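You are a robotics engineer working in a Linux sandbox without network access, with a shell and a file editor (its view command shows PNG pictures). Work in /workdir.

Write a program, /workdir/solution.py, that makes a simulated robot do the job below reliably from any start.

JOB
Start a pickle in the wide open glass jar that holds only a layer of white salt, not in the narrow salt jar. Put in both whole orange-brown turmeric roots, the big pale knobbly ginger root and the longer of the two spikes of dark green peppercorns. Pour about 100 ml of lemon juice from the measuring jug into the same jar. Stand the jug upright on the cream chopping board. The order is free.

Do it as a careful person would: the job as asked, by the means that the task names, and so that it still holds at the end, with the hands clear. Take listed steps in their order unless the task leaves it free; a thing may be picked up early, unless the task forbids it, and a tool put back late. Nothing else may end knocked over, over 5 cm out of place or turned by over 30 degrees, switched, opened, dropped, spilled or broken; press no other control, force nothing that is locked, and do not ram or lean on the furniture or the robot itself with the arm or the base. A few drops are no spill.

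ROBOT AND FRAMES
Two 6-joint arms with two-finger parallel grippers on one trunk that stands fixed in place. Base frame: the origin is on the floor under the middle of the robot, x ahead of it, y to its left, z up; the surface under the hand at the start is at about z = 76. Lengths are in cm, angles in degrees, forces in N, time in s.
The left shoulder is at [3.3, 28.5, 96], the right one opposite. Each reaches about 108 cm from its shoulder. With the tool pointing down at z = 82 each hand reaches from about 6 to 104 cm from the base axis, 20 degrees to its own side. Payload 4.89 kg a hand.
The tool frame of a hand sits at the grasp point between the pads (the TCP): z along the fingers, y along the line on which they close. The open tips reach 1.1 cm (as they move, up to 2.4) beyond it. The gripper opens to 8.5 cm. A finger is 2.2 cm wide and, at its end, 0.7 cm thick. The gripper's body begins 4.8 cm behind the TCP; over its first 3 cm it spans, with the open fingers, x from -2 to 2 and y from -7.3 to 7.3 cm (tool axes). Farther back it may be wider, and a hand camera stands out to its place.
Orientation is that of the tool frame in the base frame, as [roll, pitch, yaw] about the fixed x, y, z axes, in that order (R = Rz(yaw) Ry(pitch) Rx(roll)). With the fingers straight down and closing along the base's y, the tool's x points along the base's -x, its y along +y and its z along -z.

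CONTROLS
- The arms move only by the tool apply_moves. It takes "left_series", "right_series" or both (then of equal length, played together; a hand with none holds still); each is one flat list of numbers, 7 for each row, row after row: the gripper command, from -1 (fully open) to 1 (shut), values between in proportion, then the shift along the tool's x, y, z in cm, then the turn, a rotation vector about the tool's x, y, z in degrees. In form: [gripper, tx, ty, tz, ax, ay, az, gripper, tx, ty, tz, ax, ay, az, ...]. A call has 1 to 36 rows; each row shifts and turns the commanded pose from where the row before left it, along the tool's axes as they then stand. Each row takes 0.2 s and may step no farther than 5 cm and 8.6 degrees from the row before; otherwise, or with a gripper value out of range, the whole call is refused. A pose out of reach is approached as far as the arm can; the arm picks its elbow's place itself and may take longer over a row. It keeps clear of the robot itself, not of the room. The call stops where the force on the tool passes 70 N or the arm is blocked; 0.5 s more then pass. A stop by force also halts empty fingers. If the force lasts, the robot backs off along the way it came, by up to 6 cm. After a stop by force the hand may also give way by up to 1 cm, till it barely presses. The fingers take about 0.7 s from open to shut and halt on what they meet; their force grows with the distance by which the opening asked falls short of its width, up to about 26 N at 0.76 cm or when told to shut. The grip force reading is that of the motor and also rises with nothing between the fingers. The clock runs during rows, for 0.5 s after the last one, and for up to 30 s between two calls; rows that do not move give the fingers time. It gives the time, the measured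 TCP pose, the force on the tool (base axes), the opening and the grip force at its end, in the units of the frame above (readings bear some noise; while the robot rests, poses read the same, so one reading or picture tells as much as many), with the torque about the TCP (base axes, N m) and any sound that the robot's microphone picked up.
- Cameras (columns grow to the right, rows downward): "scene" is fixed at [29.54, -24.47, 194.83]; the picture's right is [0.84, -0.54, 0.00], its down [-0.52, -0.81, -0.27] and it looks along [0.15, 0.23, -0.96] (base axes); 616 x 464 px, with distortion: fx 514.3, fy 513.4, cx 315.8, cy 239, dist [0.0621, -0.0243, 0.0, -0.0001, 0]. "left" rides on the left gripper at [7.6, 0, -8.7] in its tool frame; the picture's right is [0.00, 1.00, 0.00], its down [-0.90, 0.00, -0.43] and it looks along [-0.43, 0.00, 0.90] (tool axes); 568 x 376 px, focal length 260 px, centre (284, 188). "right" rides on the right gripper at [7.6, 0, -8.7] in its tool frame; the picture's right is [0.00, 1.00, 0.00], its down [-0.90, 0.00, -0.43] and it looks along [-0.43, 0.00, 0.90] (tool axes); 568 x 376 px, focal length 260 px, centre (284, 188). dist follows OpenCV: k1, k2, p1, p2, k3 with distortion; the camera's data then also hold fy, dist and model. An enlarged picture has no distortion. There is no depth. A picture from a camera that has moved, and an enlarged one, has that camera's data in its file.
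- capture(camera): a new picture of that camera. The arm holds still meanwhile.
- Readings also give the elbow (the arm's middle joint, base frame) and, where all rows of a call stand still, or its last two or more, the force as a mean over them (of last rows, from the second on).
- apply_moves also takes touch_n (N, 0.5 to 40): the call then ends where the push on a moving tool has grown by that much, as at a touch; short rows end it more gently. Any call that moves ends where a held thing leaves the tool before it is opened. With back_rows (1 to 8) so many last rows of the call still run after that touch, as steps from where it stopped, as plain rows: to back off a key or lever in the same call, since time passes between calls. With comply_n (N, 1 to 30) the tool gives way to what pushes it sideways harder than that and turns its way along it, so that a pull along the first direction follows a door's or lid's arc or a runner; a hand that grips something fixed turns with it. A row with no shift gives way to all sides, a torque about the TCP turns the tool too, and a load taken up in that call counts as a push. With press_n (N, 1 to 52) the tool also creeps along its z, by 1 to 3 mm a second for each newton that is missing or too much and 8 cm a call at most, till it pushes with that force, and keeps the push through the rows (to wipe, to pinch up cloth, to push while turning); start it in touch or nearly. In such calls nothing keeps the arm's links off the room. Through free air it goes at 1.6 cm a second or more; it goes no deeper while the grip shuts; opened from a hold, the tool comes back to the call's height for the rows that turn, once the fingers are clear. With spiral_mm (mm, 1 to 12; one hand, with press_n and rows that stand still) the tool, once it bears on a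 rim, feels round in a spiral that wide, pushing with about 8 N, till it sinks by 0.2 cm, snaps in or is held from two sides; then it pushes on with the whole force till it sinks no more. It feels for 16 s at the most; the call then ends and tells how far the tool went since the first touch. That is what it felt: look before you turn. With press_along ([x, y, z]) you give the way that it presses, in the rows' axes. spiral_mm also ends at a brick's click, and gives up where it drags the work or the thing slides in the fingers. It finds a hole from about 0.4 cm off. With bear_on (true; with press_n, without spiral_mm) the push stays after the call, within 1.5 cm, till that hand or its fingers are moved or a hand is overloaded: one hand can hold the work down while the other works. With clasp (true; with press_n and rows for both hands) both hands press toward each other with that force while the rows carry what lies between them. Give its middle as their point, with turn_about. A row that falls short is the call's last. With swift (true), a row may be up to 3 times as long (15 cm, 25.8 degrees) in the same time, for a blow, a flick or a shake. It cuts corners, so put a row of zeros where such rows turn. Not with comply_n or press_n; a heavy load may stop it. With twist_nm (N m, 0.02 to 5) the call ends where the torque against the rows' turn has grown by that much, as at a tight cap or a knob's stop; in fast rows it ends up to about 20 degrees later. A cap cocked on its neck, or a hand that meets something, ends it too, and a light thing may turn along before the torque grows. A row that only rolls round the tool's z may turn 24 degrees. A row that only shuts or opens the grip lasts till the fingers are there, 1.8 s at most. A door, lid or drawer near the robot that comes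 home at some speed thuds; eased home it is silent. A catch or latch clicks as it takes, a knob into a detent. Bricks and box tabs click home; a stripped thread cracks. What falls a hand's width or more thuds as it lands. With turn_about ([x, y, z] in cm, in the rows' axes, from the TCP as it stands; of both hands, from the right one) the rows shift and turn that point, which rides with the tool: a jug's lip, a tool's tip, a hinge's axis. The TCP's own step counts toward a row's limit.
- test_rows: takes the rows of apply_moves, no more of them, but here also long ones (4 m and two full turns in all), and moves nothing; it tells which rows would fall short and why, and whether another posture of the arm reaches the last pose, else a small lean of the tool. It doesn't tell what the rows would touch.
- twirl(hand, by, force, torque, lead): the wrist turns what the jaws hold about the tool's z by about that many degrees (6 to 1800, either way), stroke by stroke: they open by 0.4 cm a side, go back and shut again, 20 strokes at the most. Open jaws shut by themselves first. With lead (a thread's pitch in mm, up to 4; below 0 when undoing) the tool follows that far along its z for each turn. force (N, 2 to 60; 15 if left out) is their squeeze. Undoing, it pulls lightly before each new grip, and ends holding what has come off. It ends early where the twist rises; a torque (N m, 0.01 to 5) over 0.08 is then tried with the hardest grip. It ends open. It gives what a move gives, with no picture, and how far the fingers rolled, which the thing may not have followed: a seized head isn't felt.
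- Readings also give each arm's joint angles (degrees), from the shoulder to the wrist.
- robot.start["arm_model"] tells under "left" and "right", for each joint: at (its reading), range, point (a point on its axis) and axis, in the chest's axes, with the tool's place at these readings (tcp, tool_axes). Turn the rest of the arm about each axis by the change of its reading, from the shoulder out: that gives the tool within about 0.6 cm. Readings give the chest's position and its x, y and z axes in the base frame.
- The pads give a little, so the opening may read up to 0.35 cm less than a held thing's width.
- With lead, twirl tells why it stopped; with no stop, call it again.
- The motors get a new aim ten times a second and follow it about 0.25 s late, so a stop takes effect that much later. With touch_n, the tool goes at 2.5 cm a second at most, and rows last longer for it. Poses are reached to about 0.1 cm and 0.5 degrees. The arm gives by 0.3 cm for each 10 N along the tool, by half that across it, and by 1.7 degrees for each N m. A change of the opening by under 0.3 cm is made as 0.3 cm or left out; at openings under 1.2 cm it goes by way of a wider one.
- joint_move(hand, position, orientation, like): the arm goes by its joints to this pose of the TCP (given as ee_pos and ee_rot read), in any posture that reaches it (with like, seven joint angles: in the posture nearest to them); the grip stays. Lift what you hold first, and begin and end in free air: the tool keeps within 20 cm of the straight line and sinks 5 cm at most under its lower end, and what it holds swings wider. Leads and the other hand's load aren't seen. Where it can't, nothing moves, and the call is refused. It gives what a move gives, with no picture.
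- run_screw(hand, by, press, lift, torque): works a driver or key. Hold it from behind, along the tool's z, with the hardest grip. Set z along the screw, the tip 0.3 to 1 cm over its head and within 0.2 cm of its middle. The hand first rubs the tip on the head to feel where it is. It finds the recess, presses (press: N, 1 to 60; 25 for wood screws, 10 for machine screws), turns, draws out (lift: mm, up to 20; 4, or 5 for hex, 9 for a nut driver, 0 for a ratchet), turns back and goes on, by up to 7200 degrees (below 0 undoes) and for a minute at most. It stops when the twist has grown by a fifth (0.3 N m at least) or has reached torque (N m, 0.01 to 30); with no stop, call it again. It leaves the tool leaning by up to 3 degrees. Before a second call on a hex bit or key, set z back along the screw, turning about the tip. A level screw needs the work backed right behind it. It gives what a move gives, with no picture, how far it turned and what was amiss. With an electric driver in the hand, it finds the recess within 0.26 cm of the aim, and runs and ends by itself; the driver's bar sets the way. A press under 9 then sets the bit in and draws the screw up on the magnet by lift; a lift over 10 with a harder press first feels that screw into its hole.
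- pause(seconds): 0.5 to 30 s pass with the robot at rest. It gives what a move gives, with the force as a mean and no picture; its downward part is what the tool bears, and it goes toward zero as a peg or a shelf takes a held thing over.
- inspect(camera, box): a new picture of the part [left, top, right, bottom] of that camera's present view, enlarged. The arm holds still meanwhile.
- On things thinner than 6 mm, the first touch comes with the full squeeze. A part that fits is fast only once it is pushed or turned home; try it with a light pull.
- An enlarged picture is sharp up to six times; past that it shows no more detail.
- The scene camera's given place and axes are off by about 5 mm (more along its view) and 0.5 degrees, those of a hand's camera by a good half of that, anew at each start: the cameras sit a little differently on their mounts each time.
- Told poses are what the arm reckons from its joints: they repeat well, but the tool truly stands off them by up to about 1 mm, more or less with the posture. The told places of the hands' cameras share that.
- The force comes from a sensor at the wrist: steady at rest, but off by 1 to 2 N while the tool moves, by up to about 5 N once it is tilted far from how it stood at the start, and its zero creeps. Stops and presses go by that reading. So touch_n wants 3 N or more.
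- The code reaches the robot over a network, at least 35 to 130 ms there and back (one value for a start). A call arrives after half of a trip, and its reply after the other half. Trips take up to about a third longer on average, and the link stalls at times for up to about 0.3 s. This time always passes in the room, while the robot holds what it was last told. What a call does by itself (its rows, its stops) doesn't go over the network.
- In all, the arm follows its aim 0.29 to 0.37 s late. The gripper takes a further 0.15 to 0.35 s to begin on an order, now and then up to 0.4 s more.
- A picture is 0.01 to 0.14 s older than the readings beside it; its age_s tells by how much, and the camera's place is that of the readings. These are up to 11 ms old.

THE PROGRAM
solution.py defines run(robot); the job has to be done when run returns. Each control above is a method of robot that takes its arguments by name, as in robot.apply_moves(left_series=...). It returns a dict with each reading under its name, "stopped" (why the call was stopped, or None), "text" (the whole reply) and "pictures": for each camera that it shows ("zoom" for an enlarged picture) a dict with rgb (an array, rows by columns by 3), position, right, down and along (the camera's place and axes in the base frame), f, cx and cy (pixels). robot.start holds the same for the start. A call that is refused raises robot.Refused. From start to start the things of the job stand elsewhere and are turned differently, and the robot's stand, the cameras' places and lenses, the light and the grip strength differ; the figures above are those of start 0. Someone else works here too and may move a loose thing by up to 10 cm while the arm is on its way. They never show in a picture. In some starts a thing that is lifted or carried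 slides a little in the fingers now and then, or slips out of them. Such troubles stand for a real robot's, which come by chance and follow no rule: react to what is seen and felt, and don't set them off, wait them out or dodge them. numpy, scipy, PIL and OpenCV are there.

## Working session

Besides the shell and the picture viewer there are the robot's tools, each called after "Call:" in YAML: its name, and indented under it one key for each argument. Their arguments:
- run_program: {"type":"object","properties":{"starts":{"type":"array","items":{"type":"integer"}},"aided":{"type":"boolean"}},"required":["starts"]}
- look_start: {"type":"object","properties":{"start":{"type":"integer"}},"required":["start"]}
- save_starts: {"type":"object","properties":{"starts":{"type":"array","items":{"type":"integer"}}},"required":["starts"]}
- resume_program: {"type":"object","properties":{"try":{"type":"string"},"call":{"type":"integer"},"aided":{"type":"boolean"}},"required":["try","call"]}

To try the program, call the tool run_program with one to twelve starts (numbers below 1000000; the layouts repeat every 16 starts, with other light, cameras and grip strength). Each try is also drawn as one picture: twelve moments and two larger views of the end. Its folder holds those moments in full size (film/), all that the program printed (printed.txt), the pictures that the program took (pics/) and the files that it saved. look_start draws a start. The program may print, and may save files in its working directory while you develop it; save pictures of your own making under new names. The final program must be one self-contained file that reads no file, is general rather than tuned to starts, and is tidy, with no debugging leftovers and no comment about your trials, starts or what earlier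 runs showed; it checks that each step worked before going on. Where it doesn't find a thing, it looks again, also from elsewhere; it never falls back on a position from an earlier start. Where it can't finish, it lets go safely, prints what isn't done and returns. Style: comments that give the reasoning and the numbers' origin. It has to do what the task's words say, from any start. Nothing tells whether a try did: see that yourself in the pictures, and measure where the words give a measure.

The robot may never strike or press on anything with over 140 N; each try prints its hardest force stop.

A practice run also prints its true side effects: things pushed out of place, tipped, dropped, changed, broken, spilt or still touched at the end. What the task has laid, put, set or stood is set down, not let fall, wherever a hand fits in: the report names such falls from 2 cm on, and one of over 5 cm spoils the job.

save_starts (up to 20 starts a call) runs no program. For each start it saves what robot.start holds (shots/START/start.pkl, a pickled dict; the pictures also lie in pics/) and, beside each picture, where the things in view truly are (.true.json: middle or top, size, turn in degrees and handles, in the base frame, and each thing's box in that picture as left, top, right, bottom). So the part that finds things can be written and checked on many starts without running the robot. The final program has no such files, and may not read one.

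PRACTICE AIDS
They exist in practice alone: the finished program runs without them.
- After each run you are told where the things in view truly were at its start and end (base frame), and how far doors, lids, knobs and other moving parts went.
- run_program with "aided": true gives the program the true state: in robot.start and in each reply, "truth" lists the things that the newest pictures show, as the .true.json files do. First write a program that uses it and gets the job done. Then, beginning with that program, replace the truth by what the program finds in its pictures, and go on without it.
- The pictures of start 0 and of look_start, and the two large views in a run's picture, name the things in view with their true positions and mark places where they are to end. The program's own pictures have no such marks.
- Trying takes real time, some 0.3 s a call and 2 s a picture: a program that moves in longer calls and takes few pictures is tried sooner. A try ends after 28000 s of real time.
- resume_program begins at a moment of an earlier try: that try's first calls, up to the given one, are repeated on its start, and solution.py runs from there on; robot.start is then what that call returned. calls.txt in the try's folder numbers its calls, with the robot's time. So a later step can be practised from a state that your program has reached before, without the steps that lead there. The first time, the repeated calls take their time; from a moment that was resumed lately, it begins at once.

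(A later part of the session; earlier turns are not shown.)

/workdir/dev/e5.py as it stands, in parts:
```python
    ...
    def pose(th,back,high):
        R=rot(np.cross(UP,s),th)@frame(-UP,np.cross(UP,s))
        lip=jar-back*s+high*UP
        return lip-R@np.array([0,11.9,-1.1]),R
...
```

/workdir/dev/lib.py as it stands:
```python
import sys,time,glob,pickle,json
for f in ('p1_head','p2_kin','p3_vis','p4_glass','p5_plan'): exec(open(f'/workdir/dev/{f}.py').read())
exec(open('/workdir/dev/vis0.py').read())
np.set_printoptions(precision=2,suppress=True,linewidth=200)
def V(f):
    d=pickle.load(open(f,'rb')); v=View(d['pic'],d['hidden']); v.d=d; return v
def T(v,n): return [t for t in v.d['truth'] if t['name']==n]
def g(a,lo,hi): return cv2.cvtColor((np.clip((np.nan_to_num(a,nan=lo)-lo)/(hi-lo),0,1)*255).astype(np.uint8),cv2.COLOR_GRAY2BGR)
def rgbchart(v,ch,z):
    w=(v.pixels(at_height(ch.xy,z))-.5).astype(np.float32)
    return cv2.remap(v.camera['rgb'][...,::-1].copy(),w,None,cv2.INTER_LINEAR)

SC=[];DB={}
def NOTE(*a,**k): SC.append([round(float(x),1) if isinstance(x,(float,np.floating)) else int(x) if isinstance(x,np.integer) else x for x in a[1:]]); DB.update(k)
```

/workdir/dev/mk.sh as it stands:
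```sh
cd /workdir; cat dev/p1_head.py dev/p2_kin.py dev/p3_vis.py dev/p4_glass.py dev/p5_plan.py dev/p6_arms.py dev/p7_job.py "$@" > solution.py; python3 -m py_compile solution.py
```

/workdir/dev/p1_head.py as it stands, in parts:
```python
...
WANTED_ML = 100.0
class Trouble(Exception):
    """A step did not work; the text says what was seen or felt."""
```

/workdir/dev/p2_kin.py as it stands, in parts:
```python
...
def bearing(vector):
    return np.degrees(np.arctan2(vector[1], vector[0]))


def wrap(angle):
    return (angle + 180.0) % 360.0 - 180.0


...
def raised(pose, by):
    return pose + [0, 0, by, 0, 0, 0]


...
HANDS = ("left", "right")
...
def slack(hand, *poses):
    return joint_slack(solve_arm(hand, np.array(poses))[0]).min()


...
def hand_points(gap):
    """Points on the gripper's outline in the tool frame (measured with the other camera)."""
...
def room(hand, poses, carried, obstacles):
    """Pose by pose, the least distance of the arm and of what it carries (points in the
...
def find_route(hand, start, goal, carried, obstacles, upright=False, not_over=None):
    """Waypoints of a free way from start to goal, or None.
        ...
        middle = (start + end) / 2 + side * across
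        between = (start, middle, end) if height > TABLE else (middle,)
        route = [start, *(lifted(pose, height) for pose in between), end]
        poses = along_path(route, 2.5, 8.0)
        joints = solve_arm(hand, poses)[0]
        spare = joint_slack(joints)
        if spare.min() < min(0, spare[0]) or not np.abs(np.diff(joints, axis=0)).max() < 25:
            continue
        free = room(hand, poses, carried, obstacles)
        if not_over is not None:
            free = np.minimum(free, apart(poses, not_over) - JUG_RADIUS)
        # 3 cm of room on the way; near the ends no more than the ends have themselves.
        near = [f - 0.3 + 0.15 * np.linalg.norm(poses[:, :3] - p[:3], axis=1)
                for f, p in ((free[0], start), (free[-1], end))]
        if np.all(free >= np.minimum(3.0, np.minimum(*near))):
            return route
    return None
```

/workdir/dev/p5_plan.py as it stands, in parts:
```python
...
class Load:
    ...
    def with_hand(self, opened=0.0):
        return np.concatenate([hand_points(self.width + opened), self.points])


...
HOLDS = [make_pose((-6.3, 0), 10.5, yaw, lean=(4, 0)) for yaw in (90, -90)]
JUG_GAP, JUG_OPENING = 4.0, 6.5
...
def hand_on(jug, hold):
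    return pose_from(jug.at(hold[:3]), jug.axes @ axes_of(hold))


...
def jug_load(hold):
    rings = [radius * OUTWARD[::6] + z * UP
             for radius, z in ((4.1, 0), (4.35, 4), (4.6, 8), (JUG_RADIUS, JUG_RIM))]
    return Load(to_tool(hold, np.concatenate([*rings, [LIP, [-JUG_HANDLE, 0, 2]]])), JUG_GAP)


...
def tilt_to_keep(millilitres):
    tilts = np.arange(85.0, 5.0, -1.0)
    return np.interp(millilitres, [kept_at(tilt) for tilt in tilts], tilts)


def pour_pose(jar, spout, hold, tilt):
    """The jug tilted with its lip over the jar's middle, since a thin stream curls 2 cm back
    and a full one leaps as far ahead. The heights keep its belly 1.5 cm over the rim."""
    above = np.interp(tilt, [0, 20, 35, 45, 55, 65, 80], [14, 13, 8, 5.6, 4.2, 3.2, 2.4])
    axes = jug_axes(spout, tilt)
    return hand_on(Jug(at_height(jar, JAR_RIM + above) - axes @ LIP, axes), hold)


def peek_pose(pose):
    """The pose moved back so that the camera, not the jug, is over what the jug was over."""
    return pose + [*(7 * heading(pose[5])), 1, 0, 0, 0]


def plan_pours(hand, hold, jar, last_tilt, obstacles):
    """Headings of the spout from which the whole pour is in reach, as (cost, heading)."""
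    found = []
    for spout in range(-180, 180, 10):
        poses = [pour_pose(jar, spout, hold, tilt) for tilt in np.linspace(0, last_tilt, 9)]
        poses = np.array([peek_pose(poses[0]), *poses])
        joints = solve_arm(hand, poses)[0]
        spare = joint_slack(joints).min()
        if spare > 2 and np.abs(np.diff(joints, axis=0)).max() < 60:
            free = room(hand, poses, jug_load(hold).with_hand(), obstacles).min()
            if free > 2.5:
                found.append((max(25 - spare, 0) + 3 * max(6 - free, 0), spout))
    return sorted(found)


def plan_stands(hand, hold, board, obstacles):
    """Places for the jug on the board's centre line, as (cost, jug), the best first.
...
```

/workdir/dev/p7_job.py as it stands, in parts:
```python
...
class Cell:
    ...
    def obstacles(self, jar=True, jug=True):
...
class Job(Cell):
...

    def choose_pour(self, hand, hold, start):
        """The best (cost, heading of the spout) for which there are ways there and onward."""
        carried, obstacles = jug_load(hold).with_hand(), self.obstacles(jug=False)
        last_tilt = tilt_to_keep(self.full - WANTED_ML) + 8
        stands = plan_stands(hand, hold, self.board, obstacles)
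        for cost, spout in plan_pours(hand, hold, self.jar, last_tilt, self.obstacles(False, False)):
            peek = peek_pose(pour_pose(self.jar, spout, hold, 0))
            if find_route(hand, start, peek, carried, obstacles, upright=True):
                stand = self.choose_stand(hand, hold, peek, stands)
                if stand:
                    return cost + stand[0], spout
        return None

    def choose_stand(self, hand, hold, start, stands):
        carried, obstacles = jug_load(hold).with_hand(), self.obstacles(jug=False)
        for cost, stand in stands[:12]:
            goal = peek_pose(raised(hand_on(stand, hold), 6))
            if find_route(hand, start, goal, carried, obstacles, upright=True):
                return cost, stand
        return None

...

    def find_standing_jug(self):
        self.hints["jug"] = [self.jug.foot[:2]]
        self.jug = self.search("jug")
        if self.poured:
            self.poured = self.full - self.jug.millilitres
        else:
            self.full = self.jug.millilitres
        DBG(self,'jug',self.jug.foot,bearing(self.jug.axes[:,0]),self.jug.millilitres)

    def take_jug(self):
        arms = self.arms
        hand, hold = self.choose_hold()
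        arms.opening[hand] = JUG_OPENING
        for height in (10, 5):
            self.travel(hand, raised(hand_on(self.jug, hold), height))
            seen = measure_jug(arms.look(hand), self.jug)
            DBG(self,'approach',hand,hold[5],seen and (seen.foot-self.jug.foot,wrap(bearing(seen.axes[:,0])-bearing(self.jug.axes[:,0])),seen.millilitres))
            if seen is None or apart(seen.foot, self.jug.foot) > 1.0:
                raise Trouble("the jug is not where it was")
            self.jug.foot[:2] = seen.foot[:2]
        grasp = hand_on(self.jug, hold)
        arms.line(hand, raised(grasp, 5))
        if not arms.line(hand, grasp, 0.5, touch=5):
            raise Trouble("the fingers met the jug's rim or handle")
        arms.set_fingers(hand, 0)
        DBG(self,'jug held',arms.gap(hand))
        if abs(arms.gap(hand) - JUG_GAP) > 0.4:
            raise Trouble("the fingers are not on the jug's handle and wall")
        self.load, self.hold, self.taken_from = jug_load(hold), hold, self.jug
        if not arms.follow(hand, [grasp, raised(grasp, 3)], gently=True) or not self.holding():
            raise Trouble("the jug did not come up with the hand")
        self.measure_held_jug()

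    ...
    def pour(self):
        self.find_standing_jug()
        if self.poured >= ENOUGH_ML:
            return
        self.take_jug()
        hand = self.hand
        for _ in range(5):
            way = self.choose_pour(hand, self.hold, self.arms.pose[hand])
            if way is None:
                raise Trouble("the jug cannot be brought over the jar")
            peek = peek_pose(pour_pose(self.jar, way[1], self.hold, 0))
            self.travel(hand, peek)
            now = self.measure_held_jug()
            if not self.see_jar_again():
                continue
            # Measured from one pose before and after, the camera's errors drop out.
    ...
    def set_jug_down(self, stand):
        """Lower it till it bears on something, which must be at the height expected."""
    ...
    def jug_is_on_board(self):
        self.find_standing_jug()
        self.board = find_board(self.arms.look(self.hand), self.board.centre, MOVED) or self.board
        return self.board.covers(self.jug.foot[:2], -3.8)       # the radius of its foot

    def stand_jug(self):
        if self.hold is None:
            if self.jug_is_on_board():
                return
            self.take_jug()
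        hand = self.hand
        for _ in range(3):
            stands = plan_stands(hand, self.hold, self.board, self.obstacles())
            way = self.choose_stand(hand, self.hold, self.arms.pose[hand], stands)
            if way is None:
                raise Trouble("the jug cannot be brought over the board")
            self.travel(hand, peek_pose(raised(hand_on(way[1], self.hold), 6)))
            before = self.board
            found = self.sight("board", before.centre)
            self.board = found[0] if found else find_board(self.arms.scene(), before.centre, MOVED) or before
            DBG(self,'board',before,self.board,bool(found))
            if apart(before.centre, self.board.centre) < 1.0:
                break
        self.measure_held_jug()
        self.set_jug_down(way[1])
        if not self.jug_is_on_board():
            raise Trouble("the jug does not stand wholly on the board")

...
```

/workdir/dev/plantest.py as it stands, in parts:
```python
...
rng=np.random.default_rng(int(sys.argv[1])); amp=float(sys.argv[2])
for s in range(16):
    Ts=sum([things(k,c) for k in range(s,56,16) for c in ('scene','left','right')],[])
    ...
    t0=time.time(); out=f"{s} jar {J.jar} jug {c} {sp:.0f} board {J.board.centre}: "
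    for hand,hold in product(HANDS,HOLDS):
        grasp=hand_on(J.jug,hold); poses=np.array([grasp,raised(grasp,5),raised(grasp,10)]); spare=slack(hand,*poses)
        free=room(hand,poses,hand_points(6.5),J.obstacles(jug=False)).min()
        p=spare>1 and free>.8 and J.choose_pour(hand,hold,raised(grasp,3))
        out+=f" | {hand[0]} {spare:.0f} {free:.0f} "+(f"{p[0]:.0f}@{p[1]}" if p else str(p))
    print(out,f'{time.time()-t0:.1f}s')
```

```bash
cd /workdir; cat > dev/t.py <<'EOF'
src=open('/workdir/dev/plantest.py').read()
sys_argv=None
import sys; sys.argv=['',0,0]
exec(src.replace('for s in range(16)','for s in (1,4,0)').replace("    print(out,","""    for hand,hold in product(HANDS,HOLDS):
        grasp=hand_on(J.jug,hold); carried, obstacles = jug_load(hold).with_hand(), J.obstacles(jug=False)
        P=plan_pours(hand,hold,J.jar,tilt_to_keep(150)+8,J.obstacles(False,False)); S=plan_stands(hand,hold,J.board,obstacles)
        print(hand,hold[5],[(round(c),sp,find_route(hand,raised(grasp,3),peek_pose(pour_pose(J.jar,sp,hold,0)),carried,obstacles,True) is not None, J.choose_stand(hand,hold,peek_pose(pour_pose(J.jar,sp,hold,0)),S) is not None) for c,sp in P],len(S))
    print(out,"""))
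EOF
python3 dev/t.py
```

```text
left 90.0 [(10, 100, True, False), (15, 40, True, False), (16, 110, True, False), (21, -110, True, False), (23, 50, True, False), (23, -90, True, False)] 0
left -90.0 [(0, 50, True, False), (3, 60, True, False), (11, 70, True, False), (15, 40, True, False), (20, -160, True, False), (27, -170, True, False)] 0
right 90.0 [] 63
right -90.0 [] 58
1 jar [71.6  7.2] jug [47.4  -3.47] 343 board [ 89.9 -22.7]:  | l 42 8 None | l 42 8 None | r 39 8 None | r 27 8 None 0.7s
left 90.0 [(7, 110, True, False), (9, 120, True, True), (10, 40, True, False), (12, 100, True, False), (13, -90, True, False), (17, 130, True, True), (19, 50, True, False)] 1
left -90.0 [(0, 50, True, False), (1, 60, True, False), (7, 70, True, False), (10, 40, True, False), (11, -160, True, False), (12, 80, True, False), (12, -170, True, False), (18, -180, True, False), (20, 90, True, False)] 1
right 90.0 [] 57
right -90.0 [] 55
4 jar [71.9 11.9] jug [52.92 -0.28] 150 board [ 89.8 -17.8]:  | l 63 6 40@120 | l 63 9 None | r 27 6 None | r 62 9 None 1.8s
left 90.0 [(0, -180, True, True), (0, 0, True, True), (0, 10, True, True), (0, 20, True, True), (0, 30, True, True), (0, 130, True, True), (0, 140, True, True), (0, 150, True, True), (0, 160, True, True), (0, 170, True, True), (1, 120, True, True), (2, -40, True, True), (2, -10, True, True), (3, -50, True, True), (3, -70, True, True), (4, -60, True, True), (5, -30, True, True), (5, -20, True, True), (7, -80, True, True), (8, -170, True, True), (8, 110, True, True), (11, 40, True, True), (11, -90, True, True), (18, 100, True, True), (21, 50, True, True), (22, -110, True, True)] 35
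left -90.0 [(0, -180, True, True), (0, 0, True, True), (0, 10, True, True), (0, 20, True, True), (0, 30, True, True), (0, 40, True, True), (0, 50, True, True), (0, 60, True, True), (0, 130, True, True), (0, 140, True, True), (0, 150, True, True), (0, 160, True, True), (0, 170, True, True), (1, 120, True, True), (2, -40, True, True), (2, -10, True, True), (3, -50, True, True), (3, -170, True, True), (5, -30, True, True), (5, -20, True, True), (6, 70, True, True), (6, -60, True, True), (8, 110, True, True), (9, -160, True, True), (11, 80, True, True), (13, 100, True, True), (14, 90, True, True), (17, -70, True, True)] 32
right 90.0 [] 88
right -90.0 [] 91
0 jar [61.4 14.3] jug [40.04 -4.57] 79 board [ 79.8 -12.8]:  | l 26 8 4@-180 | l 58 8 4@-180 | r 25 9 None | r 25 9 None 1.4s
```

```bash
cd /workdir/dev; python3 - <<'EOF'
s=open('p5_plan.py').read()
s=s.replace('''def plan_pours(hand, hold, jar, last_tilt, obstacles):
    """Headings of the spout from which the whole pour is in reach, as (cost, heading)."""
''','''def plan_pours(hand, hold, jar, board, last_tilt, obstacles):
    """Headings of the spout from which the whole pour is in reach, as (cost, heading).
    The jug's rim shows best if the camera sees it against the table, not the dark floor."""
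''')
s=s.replace('''            if free > 2.5:
                found.append((max(25 - spare, 0) + 3 * max(6 - free, 0), spout))''','''            backdrop = abs(wrap(spout + hold[5] / 2 - bearing(board.centre - jar)))
            if free > 2.5:
                found.append((max(25 - spare, 0) + 3 * max(6 - free, 0) + backdrop / 12, spout))''')
open('p5_plan.py','w').write(s)
s=open('p2_kin.py').read()
s=s.replace('''        free = room(hand, poses, carried, obstacles)
        if not_over''','''        free = room(hand, poses, carried, obstacles)
        if free[-1] < 0.3:
            return None
        if not_over''')
open('p2_kin.py','w').write(s)

s=open('p7_job.py').read()
a=s.index('    def choose_pour('); b=s.index('    def find_standing_jug(')
s=s[:a]+'''    def jug_gets(self, hand, hold, start, goal):
        carried = jug_load(hold).with_hand()
        return find_route(hand, start, goal, carried, self.obstacles(jug=False), upright=True)

    def choose_stand(self, hand, hold, start):
        """The best (cost, standing jug) on the board to which there is a way, or None."""
        for cost, stand in plan_stands(hand, hold, self.board, self.obstacles(jug=False))[:12]:
            if self.jug_gets(hand, hold, start, peek_pose(raised(hand_on(stand, hold), 6))):
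                return cost, stand
        return None

    def choose_pour(self, hand, hold, start):
        """The best (cost, heading of the spout) to which there is a way, or None. It costs
        extra if the jug would have to change hands to get to the board afterwards."""
        last_tilt = tilt_to_keep(self.full - WANTED_ML) + 8
        pours = plan_pours(hand, hold, self.jar, self.board, last_tilt, self.obstacles(False, False))
        options = []
        for cost, spout in pours[:5]:
            peek = peek_pose(pour_pose(self.jar, spout, hold, 0))
            if self.jug_gets(hand, hold, start, peek):
                onward = self.choose_stand(hand, hold, peek)
                options.append((cost + min(onward[0] if onward else 30, 30), spout))
        return min(options, default=None)

    def choose_hold(self, purpose):
        """The hand and hold that suit a purpose best: choose_pour or choose_stand."""
        options = []
        for hand, hold in product(HANDS, HOLDS):
            grasp = hand_on(self.jug, hold)
            poses = np.array([grasp, raised(grasp, 5), raised(grasp, 10)])
            spare = slack(hand, *poses)
            free = room(hand, poses, hand_points(JUG_OPENING), self.obstacles(jug=False)).min()
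            way = spare > 1 and free > 0.8 and purpose(hand, hold, raised(grasp, 3))
            if way:
                options.append((max(20 - spare, 0) + 5 * max(4 - free, 0) + way[0], hand, hold))
        if not options:
            raise Trouble("no hand can take the jug where it has to go")
        return min(options, key=lambda option: option[0])[1:]

'''+s[b:]
s=s.replace('''    def take_jug(self):
        arms = self.arms
        hand, hold = self.choose_hold()''','''    def take_jug(self, purpose):
        arms = self.arms
        hand, hold = self.choose_hold(purpose)''')
s=s.replace('''            return
        self.take_jug()
        hand = self.hand
        for _ in range(5):''','''            return
        self.take_jug(self.choose_pour)
        hand = self.hand
        for _ in range(5):''')
s=s.replace('''        if self.hold is None:
            if self.jug_is_on_board():
                return
            self.take_jug()
        hand = self.hand
        for _ in range(3):
            stands = plan_stands(hand, self.hold, self.board, self.obstacles())
            way = self.choose_stand(hand, self.hold, self.arms.pose[hand], stands)
''','''        if self.load and not self.choose_stand(self.hand, self.hold, self.arms.pose[self.hand]):
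            self.set_jug_down(self.taken_from)      # for the other hand to take over
        if not self.load:
            if self.jug_is_on_board():
                return
            self.take_jug(self.choose_stand)
        hand = self.hand
        for _ in range(3):
            way = self.choose_stand(hand, self.hold, self.arms.pose[hand])
''')
open('p7_job.py','w').write(s)
s=open('plantest.py').read()
s=s.replace('''else str(p))''','''else str(p))+'/'+str(spare>1 and free>.8 and round((J.choose_stand(hand,hold,raised(grasp,3)) or [-1])[0]))''')
open('plantest.py','w').write(s)
EOF
cd ..; python3 dev/plantest.py 0 0 > v/p0.txt & python3 dev/plantest.py 1 10 > v/p1.txt; wait; cat v/p0.txt v/p1.txt; sh dev/mk.sh dev/shim.py
```

```text
0 jar [61.4 14.3] jug [40.04 -4.57] 79 board [ 79.8 -12.8]:  | l 26 8 10@-70/4 | l 58 8 5@0/4 | r 25 9 None/4 | r 25 9 None/4 1.0s
1 jar [71.6  7.2] jug [47.4  -3.47] 343 board [ 89.9 -22.7]:  | l 42 8 52@-110/-1 | l 42 8 35@50/-1 | r 39 8 None/4 | r 27 8 None/4 0.6s
2 jar [51.4  7.7] jug [31.55  0.2 ] 180 board [ 79.8 -12.7]:  | l 41 3 6@-70/4 | l 41 3 4@10/4 | r 41 3 8@-130/4 | r 41 3 6@-10/4 2.1s
3 jar [56.7 16.3] jug [67.81 -0.5 ] 14 board [93.8 12.1]:  | l 38 8 4@-50/4 | l 64 5 4@40/4 | r 64 8 32@-30/24 | r 64 5 53@130/24 1.0s
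4 jar [71.9 11.9] jug [52.92 -0.28] 150 board [ 89.8 -17.8]:  | l 63 6 44@-90/-1 | l 63 9 35@50/-1 | r 27 6 None/4 | r 62 9 None/4 1.1s
5 jar [67.2 20.9] jug [43.13 14.07] 70 board [84.8 -7.8]:  | l 0 8 False/False | l 34 8 8@30/4 | r 50 9 None/4 | r 50 9 None/4 0.5s
6 jar [65.2 22.4] jug [34.17  4.3 ] 287 board [ 79.8 -12.8]:  | l 19 9 10@-180/4 | l 19 9 7@10/4 | r 51 5 None/4 | r 25 5 None/4 0.9s
7 jar [60.1 22. ] jug [50.11  3.45] 85 board [ 79.8 -12.8]:  | l 20 8 9@-40/4 | l 58 8 4@-20/4 | r 22 9 None/4 | r 47 9 None/4 1.0s
8 jar [56.8 22.6] jug [57.58 -1.61] 255 board [93.8 12.1]:  | l 60 5 5@-50/4 | l -3 5 False/False | r 62 5 None/24 | r 36 5 None/24 0.5s
9 jar [55.4 19.4] jug [41.54 11.43] 79 board [84.8 -7.8]:  | l 12 8 7@-50/4 | l 37 8 4@0/4 | r 41 9 None/4 | r 46 9 39@130/4 1.1s
10 jar [55.9  9.6] jug [62.4  -6.74] 344 board [ 84.9 -22.7]:  | l 64 4 28@-50/25 | l 65 3 28@0/27 | r 54 4 9@-30/4 | r 39 3 15@-20/4 1.8s
11 jar [65.5 26.5] jug [42.28  8.31] 19 board [79.8 -7.8]:  | l 26 8 9@-170/4 | l 29 8 5@-30/4 | r 44 8 None/4 | r 44 8 None/4 1.0s
12 jar [60.1 21.7] jug [45.13 18.54] 84 board [79.8 -7.8]:  | l 8 6 9@-40/4 | l 34 8 4@-10/4 | r 38 6 None/4 | r 60 8 None/4 1.1s
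13 jar [60.1 17. ] jug [52.89 -0.99] 288 board [ 79.8 -17.7]:  | l 46 5 9@-40/4 | l 33 4 4@-20/4 | r 62 5 None/4 | r 8 4 None/4 0.9s
14 jar [60.  21.6] jug [38.54  4.93] 202 board [ 84.8 -12.8]:  | l 39 8 9@-40/4 | l 32 8 4@-10/4 | r 59 8 None/4 | r 59 8 None/4 0.9s
15 jar [67.8 13.1] jug [42.53  3.77] 200 board [ 84.8 -17.8]:  | l 46 8 19@150/10 | l 35 8 15@40/10 | r 62 8 None/4 | r 62 8 None/4 0.8s
0 jar [61.4 14.3] jug [49.56 -7.64] 36 board [ 79.8 -12.8]:  | l -0 9 False/False | l 62 9 5@0/4 | r 31 9 None/4 | r 31 9 None/4 0.6s
1 jar [71.6  7.2] jug [56.88 -6.64] 320 board [ 89.9 -22.7]:  | l 56 10 52@-110/-1 | l 56 8 35@50/-1 | r 52 9 None/4 | r 11 8 None/4 0.6s
2 jar [51.4  7.7] jug [31.55  0.2 ] 180 board [ 84.49 -21.53]:  | l 41 3 18@-70/16 | l 41 3 16@0/16 | r 41 3 8@-130/4 | r 41 3 6@-10/4 1.8s
3 jar [56.7 16.3] jug [58.29 -3.56] -43 board [93.8 12.1]:  | l 54 5 4@-50/4 | l 54 4 4@40/4 | r 58 5 32@-30/24 | r 6 4 53@130/24 1.0s
4 jar [71.9 11.9] jug [52.92 -0.28] 150 board [ 80.09 -20.17]:  | l 63 6 19@-90/4 | l 63 9 11@50/4 | r 27 6 None/4 | r 62 9 None/4 0.9s
5 jar [67.2 20.9] jug [43.13 14.07] 70 board [ 87.19 -17.51]:  | l 0 8 False/False | l 34 8 17@30/13 | r 50 9 None/4 | r 50 9 None/4 0.4s
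6 jar [71.86 29.86] jug [34.17  4.3 ] 287 board [ 79.8 -12.8]:  | l 19 9 9@-180/4 | l 19 9 11@50/4 | r 51 5 None/4 | r 25 5 None/4 0.9s
7 jar [58.2  31.82] jug [50.11  3.45] 85 board [ 79.8 -12.8]:  | l 20 8 10@-40/4 | l 58 8 4@-20/4 | r 22 9 None/4 | r 47 9 None/4 0.9s
8 jar [56.8 22.6] jug [57.58 -1.61] 255 board [103.73  10.89]:  | l 60 5 31@-50/-1 | l -3 5 False/False | r 62 5 None/-1 | r 36 5 None/-1 0.3s
9 jar [55.4 19.4] jug [41.54 11.43] 79 board [90.12  0.67]:  | l 12 8 6@-50/4 | l 37 8 4@20/4 | r 41 9 None/4 | r 46 9 37@130/4 1.0s
10 jar [55.9  9.6] jug [69.87 -0.09] 359 board [ 84.9 -22.7]:  | l 55 2 28@-50/25 | l 64 2 28@0/27 | r 64 2 9@-30/4 | r 53 2 15@-20/4 1.8s
11 jar [65.5 26.5] jug [43.95 -1.55] 33 board [79.8 -7.8]:  | l 4 9 9@-170/4 | l 46 9 5@-30/4 | r 31 9 None/4 | r 31 9 None/4 1.0s
12 jar [60.1 21.7] jug [45.13 18.54] 84 board [89.49 -5.34]:  | l 8 6 8@-40/4 | l 34 8 4@0/4 | r 38 6 None/4 | r 60 8 None/4 0.9s
13 jar [60.1 17. ] jug [52.89 -0.99] 288 board [ 70.12 -15.17]:  | l 46 5 9@-180/4 | l 33 4 4@-30/4 | r 62 5 None/4 | r 8 4 None/4 1.2s
14 jar [60.  21.6] jug [44.55 -3.06] 213 board [ 84.8 -12.8]:  | l 53 9 9@-40/4 | l 18 9 4@-10/4 | r 57 9 None/4 | r 57 9 None/4 0.9s
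15 jar [67.8 13.1] jug [41.89 13.75] 241 board [ 84.8 -17.8]:  | l 28 9 19@150/10 | l 8 9 15@40/10 | r 59 8 None/4 | r 59 9 None/4 0.8s
```

Call:
run_program:
  starts: [3,4]
  aided: true

```text
start 3: the program ran to its end; ended at 430 s after 233 calls; force stops 0; side effects: none; picture: runs/012_start3/film.png
truly, at the start (base frame, cm): turmeric root middle [77.9, -6.7, 76.8], turned 139.0 degrees; wide jar middle [56.7, 16.3, 83.6], turned -74.0 degrees; turmeric root middle [48.9, -12.7, 76.8], turned 3.0 degrees; ginger root middle [83.9, -21.2, 77.4], turned -133.0 degrees; green pepper spike middle [91.1, 14.8, 77.4], turned 95.0 degrees; measuring jug middle [66.6, -0.8, 81.8], turned -166.0 degrees; chopping board top [93.8, 12.1, 76.8], turned 133.0 degrees
truly, at the end (base frame, cm): turmeric root middle [60.0, 18.5, 78.0], turned 79.0 degrees; wide jar middle [56.7, 16.3, 83.6], turned -74.0 degrees; turmeric root middle [63.8, 6.4, 76.8], turned 53.0 degrees; ginger root middle [56.6, 16.6, 78.7], turned 11.0 degrees; green pepper spike middle [55.4, 19.3, 78.6], turned 168.0 degrees; measuring jug middle [92.0, 10.7, 82.6], turned 144.0 degrees; chopping board top [93.8, 12.1, 76.8], turned 133.0 degrees
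truly, parts that move: lighter button slides from 0 (shut) to 4 (open) mm: -0 at the start, -0 to -0 on the way, -0 at the end
  ** MOVED 77.3 turmeric root 19.2 [63.8  6.3 76.8] [[54.57, 7.48, 99.4], [30.12, -54.07, 117.95]]
Trouble: the left hand stopped on its way: stopped in row 24 (left hand): the held thing left the tool; the commanded po
  ** MOVED 127.4 turmeric root 10.3 [59.8 18.1 78.5] [[57.36, 16.82, 90.75], [30.11, -54.07, 117.96]]
Trouble: no hand can take the turmeric to the jar.
Trouble: no hand can take the turmeric to the jar.
Trouble: no hand can take the turmeric to the jar.
Not done: the second turmeric root into the jar. 522 s real 20 s cpu

start 4: the program ran to its end; ended at 500 s after 271 calls; force stops 0; side effects: none; picture: runs/012_start4/film.png
truly, at the start (base frame, cm): turmeric root middle [62.5, -13.2, 76.8], turned -36.0 degrees; wide jar middle [71.9, 11.9, 83.6], turned -177.0 degrees; turmeric root middle [41.8, -37.9, 76.8], turned 24.0 degrees; ginger root middle [70.4, -23.0, 77.4], turned -10.0 degrees; green pepper spike middle [83.0, -17.9, 77.4], turned -176.0 degrees; measuring jug middle [54.0, -0.9, 81.8], turned -30.0 degrees; chopping board top [89.8, -17.8, 76.8], turned 88.0 degrees
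truly, at the end (base frame, cm): wide jar middle [71.9, 11.9, 83.6], turned -177.0 degrees; ginger root middle [72.5, 14.1, 82.9], turned 93.0 degrees; measuring jug middle [88.5, -17.5, 82.6], turned 116.0 degrees; chopping board top [89.8, -17.8, 76.8], turned 88.0 degrees
truly, parts that move: lighter button slides from 0 (shut) to 4 (open) mm: -0 at the start, -0 to -0 on the way, -0 at the end
  ** MOVED 82.7 turmeric root 3.5 [71.3 12.5 77.7] [[30.02, 54.02, 117.85], [71.65, 12.0, 96.63]]
  ** MOVED 118.4 turmeric root 3.7 [74.9 11.8 77.9] [[30.01, 54.02, 117.85], [71.75, 12.48, 89.93]]
Trouble: the spike did not come up with the hand.
  ** MOVED 175.0 garlic bulb 5.4 [109.3   6.5  77.1] [[30.01, 54.07, 117.88], [88.58, -1.9, 103.52]]
  ** MOVED 255.4 green pepper spike 10.9 [71.1 13.  78.4] [[30.0, 54.06, 117.86], [72.19, 11.9, 92.12]]
  ** MOVED 307.3 green pepper spike 1.3 [72.2 13.4 77.7] [[30.0, 54.06, 117.86], [70.76, 12.67, 93.96]]
Done; 207 ml of juice were poured. 1047 s real 18 s cpu
```

```bash
cd /workdir; cat runs/012_start3/log.txt; echo; cat runs/012_start4/log.txt
```

```text
[21] align left [-0.16  0.16  0.06] [array([56.66, 16.08,  5.14]), array([56.94, 16.4 ,  5.1 ])]
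[41] align right [-0.14  0.46 -0.53] [array([56.4 , 15.79,  5.  ]), array([57.04, 16.71,  4.95])]
[44] survey [57.04 16.71] [67.62 -0.61 76.05] 268.34 Board(centre=array([93. , 13.5]), yaw=45) {'jar': [array([83.51, 27.8 ])], 'jug': [], 'turmeric': [array([ 48.93, -11.38]), array([78.14, -5.91])], 'spike': [array([91.36, 15.87]), array([93. , 13.5])], 'ginger': [array([ 84.32, -20.4 ])]}
[59] pick turmeric left [ 49.15 -12.38  78.58  -0.     0.   100.  ] 3.25
[68] gripped 3.08
[72] lifted 3.08
  ** MOVED 77.3 turmeric root 19.2 [63.8  6.3 76.8] [[54.57, 7.48, 99.4], [30.12, -54.07, 117.95]]
  !! play 77.3 travel stopped in row 24 (left hand): the held thing left the tool; the commanded pose is now the measured one [-2.47 -9.23 -4.8  -0.28 -0.1  80.2 ] [0.0, -0.5, -0.5] []
   77.3 ['heard: thud']
Trouble: the left hand stopped on its way: stopped in row 24 (left hand): the held thing left the tool; the commanded pose is now the measured one.
[93] survey [56.81 16.24] [67.84 -0.61 76.16] 268.23 Board(centre=array([93. , 13.5]), yaw=45) {'jar': [array([83.51, 27.79])], 'jug': [], 'turmeric': [array([78.14, -5.9 ]), array([63.63,  7.62])], 'spike': [array([91.36, 15.86]), array([93. , 13.5])], 'ginger': [array([ 84.32, -20.39])]}
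[104] pick turmeric left [  79.93   -6.61   78.65   -0.     -0.   -160.  ] 1.71
[112] gripped 1.48
[116] lifted 1.48
[120] lower -1.27 30 [-0.8 -0.2 -0.5] -150
[126] low 1.48 0.0
  ** MOVED 127.4 turmeric root 10.3 [59.8 18.1 78.5] [[57.36, 16.82, 90.75], [30.11, -54.07, 117.96]]
[133] new area 3.01
Trouble: no hand can take the turmeric to the jar.
[152] survey [56.8  16.24] [67.86 -0.62 76.15] 268.01 Board(centre=array([93. , 13.5]), yaw=45) {'jar': [array([83.51, 27.79])], 'jug': [], 'turmeric': [array([63.68,  7.54])], 'spike': [array([91.36, 15.87]), array([93. , 13.5])], 'ginger': [array([ 84.32, -20.4 ])]}
Trouble: no hand can take the turmeric to the jar.
[170] survey [56.84 16.25] [67.86 -0.61 76.14] 267.73 Board(centre=array([93. , 13.5]), yaw=45) {'jar': [array([83.5, 27.8])], 'jug': [], 'turmeric': [array([63.67,  7.6 ])], 'spike': [array([91.36, 15.87]), array([93. , 13.5])], 'ginger': [array([ 84.25, -20.48])]}
Trouble: no hand can take the turmeric to the jar.
[187] survey [56.79 16.24] [67.83 -0.61 76.14] 267.13 Board(centre=array([93. , 13.5]), yaw=45) {'jar': [array([83.51, 27.8 ])], 'jug': [], 'turmeric': [array([63.66,  7.6 ])], 'spike': [array([91.37, 15.88]), array([93. , 13.5])], 'ginger': [array([ 84.32, -20.4 ])]}
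Trouble: no hand can take the turmeric to the jar.
[204] survey [56.83 16.22] [67.85 -0.61 76.15] 267.4 Board(centre=array([93. , 13.5]), yaw=45) {'jar': [array([83.52, 27.79])], 'jug': [], 'turmeric': [array([63.65,  7.62])], 'spike': [array([91.36, 15.86]), array([93. , 13.5])], 'ginger': [array([ 84.34, -20.4 ])]}
[212] pick spike left [90.19 12.8  79.45  0.    0.   50.  ] 1.13
[221] gripped 0.85
  !! play 222.1 take stopped in row 2 (left hand): the held thing left the tool; the commanded pose is now the measured one [-0.05 -0.05  0.33 -0.    0.    0.  ] [0.0, -0.2, -1.2] []
Trouble: the spike did not come up with the hand.
[239] survey [56.81 16.24] [67.84 -0.62 76.17] 267.31 Board(centre=array([93. , 13.5]), yaw=45) {'jar': [array([83.51, 27.79])], 'jug': [], 'turmeric': [array([63.67,  7.6 ])], 'spike': [array([91.33, 15.94]), array([93. , 13.5])], 'ginger': [array([ 84.31, -20.41])]}
[247] pick spike left [90.1  12.97 79.45  0.    0.   50.  ] 1.23
[256] gripped 1.15
[259] lifted 1.15
[267] lower -1.52 60 [ 0.   -0.2   0.83] -150
[274] low 1.05 0.0
  ** MOVED 275.7 green pepper spike 11.6 [55.9 19.  78.1] [[56.64, 16.57, 92.23], [30.11, -54.06, 117.95]]
[283] new area 6.11
[297] pick ginger right [ 81.78 -25.83  78.58   0.     0.    50.  ] 3.0
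[306] gripped 3.05
[309] lifted 3.05
[315] lower 0.41 70 [-0.8  -1.4   2.56] -90
[324] low 3.05 0.0
  ** MOVED 325.2 ginger root 10.2 [56.6 16.7 78.8] [[30.08, 54.16, 118.27], [55.35, 17.12, 93.94]]
[333] new area 39.1
[336] jug [67.69 -0.59 76.13] 14.5 273.26
[347] approach left 90.0 (array([ 0.08, -0.08,  0.17]), 1.895856310206085, 286.25908197138625)
[349] approach left 90.0 (array([-0.03,  0.02,  0.21]), 1.0691768168045428, 276.8073134129978)
[355] jug held 3.92
[362] held (array([-6.28,  0.1 , 10.76,  3.16, -1.24, 89.13]), 270.7) [-1.1, 0.5, -5.1] 3.92
[372] held (array([-6.32, -0.01, 10.87,  2.09, -0.56, 89.67]), 264.9) [-1.0, 0.6, -4.5] 3.92
[400] held (array([-6.23, -0.03, 10.83,  2.28, -0.22, 89.84]), 162.0) [-1.1, 0.5, -3.4] 3.92
[400] poured (4.24999287369846, -50) 264.87 61.56 102.85 -0.43
  ** MOVED 405.5 garlic bulb 8.1 [93.  42.4 77.2] [[90.51, 18.88, 94.52], [29.96, -54.02, 117.87]]
  ** MOVED 405.5 garlic bulb 5.5 [90.4 43.  77.1] [[90.51, 18.88, 94.52], [29.96, -54.02, 117.87]]
[407] board Board(centre=array([94., 11.]), yaw=43) Board(centre=array([94.5 , 11.25]), yaw=21) True
[410] held (array([-6.15, -0.05, 10.64,  4.37, -0.42, 90.15]), 166.5) [-0.7, 0.4, -3.7] 3.92
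  !! play 417.4 set_jug_down stopped in row 17 (left hand): the force on the tool changed by as much as was asked; the commanded pose now l [-0.09  0.01  2.26  0.04  0.07 -0.3 ] [-0.6, 0.7, -1.6] []
[417] set True 0.76 [-0.6, 0.7, -1.6]
  ** MOVED 419.0 measuring jug 1.3 [92.6 10.8 82.7] [[87.0, 12.8, 88.04], [29.94, -54.02, 117.87]]
[424] jug [92.98  9.94 77.09] -34.79 165.25
Not done: the second turmeric root into the jar.

[21] align left [-0.05 -0.02 -0.07] [array([71.76, 11.97,  5.09]), array([71.9 , 11.94,  5.08])]
[41] align right [-0.29 -0.19  0.08] [array([71.58, 12.12,  5.12]), array([72.13, 11.75,  5.11])]
[45] survey [72.13 11.75] [52.88 -0.25 76.02] 301.65 Board(centre=array([ 89.5 , -16.75]), yaw=0) {'jar': [array([92.61,  0.05])], 'jug': [], 'turmeric': [array([ 62.18, -12.67]), array([ 41.81, -37.52]), array([100.05,  37.4 ]), array([103.83,  37.93])], 'spike': [array([ 83.21, -17.44]), array([ 89.5 , -16.75])], 'ginger': [array([ 70.23, -22.17])]}
[52] pick turmeric right [ 62.63 -12.65  78.58  -0.     0.   170.  ] 3.25
[62] gripped 3.23
[64] lifted 3.23
[75] lower -1.09 0 [ 0.  -0.2 -1.4] -105
[80] low 2.86 0.0
   81.2 ['heard: thud']
  ** MOVED 82.7 turmeric root 3.5 [71.3 12.5 77.7] [[30.02, 54.02, 117.85], [71.65, 12.0, 96.63]]
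[87] new area 6.59
[95] pick turmeric right [ 41.13 -37.65  78.58   0.    -0.   -90.  ] 3.28
[104] gripped 1.6
[107] lifted 1.5
[112] lower -1.11 0 [-0.4  -0.2  -1.47] -105
[117] low 1.5 0.0
  ** MOVED 118.4 turmeric root 3.7 [74.9 11.8 77.9] [[30.01, 54.02, 117.85], [71.75, 12.48, 89.93]]
[124] new area 6.7
[133] pick spike right [ 81.6  -16.19  79.45   0.    -0.   -30.  ] 1.69
[141] gripped 0.82
  !! play 142.4 take stopped in row 2 (right hand): the held thing left the tool; the commanded pose is now the measured one [-0.03  0.08  0.26 -0.09  0.05  0.3 ] [0.1, 0.1, -0.3] []
Trouble: the spike did not come up with the hand.
[159]   no sight jar [92.59  0.09] v 20 [('find_jar', 18, array([84.  ,  0.63,  4.75])), ('find_jar', 16, array([83.93,  0.68,  4.77])), ('find_jar', 10, array([83.37,  1.14,  5.24])), ('find_jar', 22, array([84.02,  0.61,  4.73])), ('find_jar', 19, array([83.92,  0.67,  4.8 ]))]
[170]   no sight jar [ 25.19 -16.47] v 23 [('find_jar', 18, array([ 14.74, -13.17,   4.44])), ('find_jar', 18, array([ 14.81, -13.2 ,   4.38])), ('find_jar', 15, array([ 13.88, -12.97,   5.21])), ('find_jar', 14, array([ 14.04, -13.18,   5.09])), ('find_jar', 12, array([ 14.22, -13.23,   4.9 ])), ('find_jar', 17, array([ 14.47, -13.22,   4.71]))]
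  ** MOVED 175.0 garlic bulb 5.4 [109.3   6.5  77.1] [[30.01, 54.07, 117.88], [88.58, -1.9, 103.52]]
[178]   no sight jar [92.56  0.05] v 25 [('find_jar', 11, array([83.74, -1.79,  5.08])), ('find_jar', 13, array([83.9 , -1.93,  4.92])), ('find_jar', 11, array([83.59, -1.61,  5.23])), ('find_jar', 15, array([84.03, -2.01,  4.82])), ('find_jar', 14, array([83.9 , -2.01,  4.93])), ('find_jar', 10, array([83.64, -1.57,  5.23]))]
[193]   no sight jar [92.96 -0.02] v 30 [('find_jar', 12, array([84.33, -2.13,  4.74])), ('find_jar', 19, array([84.56, -2.28,  4.61])), ('find_jar', 14, array([83.83, -1.65,  5.2 ])), ('find_jar', 12, array([84.02, -1.77,  5.06])), ('find_jar', 18, array([84.61, -2.26,  4.56]))]
[202]   no sight jar [92.93  0.26] v 33 [('find_jar', 11, array([84.19, -2.02,  4.82])), ('find_jar', 13, array([84.29, -2.11,  4.77])), ('find_jar', 11, array([83.91, -1.89,  5.1 ])), ('find_jar', 10, array([84.05, -1.78,  4.98])), ('find_jar', 16, array([84.59, -2.22,  4.55]))]
[207]   no sight jar [ 94.63 -43.98] v 35 [('find_jar', 14, array([104.61, -47.24,   5.07])), ('find_jar', 16, array([104.49, -47.21,   4.96])), ('find_jar', 13, array([104.98, -47.24,   5.26]))]
[215]   sight off jar [72.23  8.61] [71.87 11.97] v 37
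[222] survey [71.85 11.95] [53.08 -0.19 76.08] 303.81 Board(centre=array([ 89.5 , -16.75]), yaw=0) {'jar': [], 'jug': [], 'turmeric': [array([103.72,  37.91])], 'spike': [array([ 83.27, -17.04]), array([ 89.5 , -16.75])], 'ginger': [array([ 70.23, -22.17])]}
[231] pick spike right [ 81.78 -15.74  79.45   0.    -0.   -30.  ] 1.58
[240] gripped 1.12
[242] lifted 1.12
[247] lower -1.5 60 [0.   0.2  0.83] -105
[254] low 1.12 0.0
  ** MOVED 255.4 green pepper spike 10.9 [71.1 13.  78.4] [[30.0, 54.06, 117.86], [72.19, 11.9, 92.12]]
[262] new area 7.14
[276] pick ginger right [ 75.28 -22.23  78.59  -0.     0.   170.  ] 2.91
[284] gripped 2.99
[288] lifted 2.99
[298] lower -0.37 70 [-0.4  -1.4   2.56] -105
[306] low 2.99 0.0
  ** MOVED 307.3 green pepper spike 1.3 [72.2 13.4 77.7] [[30.0, 54.06, 117.86], [70.76, 12.67, 93.96]]
[315] new area 26.22
[318] jug [52.98 -0.27 76.07] 149.76 302.07
[328] approach left -90.0 (array([-0.03, -0.04,  0.25]), -0.4079664517542767, 305.19576749255293)
[330] approach left -90.0 (array([0.05, 0.03, 0.17]), 2.039214331545253, 306.3825302587527)
[337] jug held 3.94
[344] held (array([ -6.29,  -0.14,  11.02,   5.49,  -0.02, -88.97]), 299.8) [0.1, 0.2, -4.3] 4.01
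[354] held (array([ -6.45,  -0.19,  11.15,   5.47,   0.95, -88.84]), 302.2) [0.2, 0.5, -3.3] 3.94
[382] held (array([ -5.83,  -0.25,  11.45,   0.17,  -0.74, -89.45]), 320.6) [-0.7, 0.2, -3.6] 3.64
[382] poured (26.113835396222278, 50) 302.19 58.36 -18.43 9.76
[389] held (array([ -5.76,  -0.35,  11.42,  -0.42,  -0.45, -88.68]), 313.4) [-0.6, -0.1, -3.3] 3.64
[416] held (array([ -5.97,  -0.39,  11.83,  -0.06,  -1.49, -87.92]), 150.0) [-0.7, 0.1, -1.4] 3.6
[416] poured (36.054597576706335, 50) 320.62 68.12 152.19 5.03
  !! play 426.0 set_jug_down stopped in row 15 (left hand): the force on the tool changed by as much as was asked; the commanded pose now l [0.13 0.14 2.03 0.13 0.11 0.1 ] [-0.5, 0.1, -0.7] []
[426] set True 0.53 [-0.5, 0.1, -0.7]
[432] jug [52.96  0.43 76.04] 144.09 130.83
[444] approach right 90.0 (array([ 0.08, -0.07,  0.23]), 0.373950701397348, 135.16781340713666)
[446] approach right 90.0 (array([-0.04,  0.01,  0.02]), -3.47726874996755, 143.08068802018363)
[453] jug held 3.94
[459] held (array([-6.21,  0.25, 10.42,  4.84, -0.37, 89.81]), 138.5) [0.1, -0.5, -3.3] 3.94
[472] board Board(centre=array([ 89. , -16.5]), yaw=-1) Board(centre=array([ 89.25, -17.5 ]), yaw=171) True
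[477] board Board(centre=array([ 89.25, -17.5 ]), yaw=171) Board(centre=array([ 89.25, -17.75]), yaw=171) True
[480] held (array([-6.18,  0.04, 10.62,  5.78, -0.03, 90.31]), 143.7) [-0.3, 0.6, -3.5] 3.94
  !! play 487.8 set_jug_down stopped in row 17 (right hand): the force on the tool changed by as much as was asked; the commanded pose now  [-0.01  0.04  2.12  0.16 -0.32  0.01] [-0.4, -0.1, -0.3] []
[488] set True 0.62 [-0.4, -0.1, -0.3]
  ** MOVED 491.4 measuring jug 1.8 [ 88.3 -16.8  82.7] [[29.94, 54.07, 117.99], [81.82, -14.08, 94.26]]
[494] jug [ 89.64 -17.5   77.06] -15.93 95.45
Done; 207 ml of juice were poured.
```

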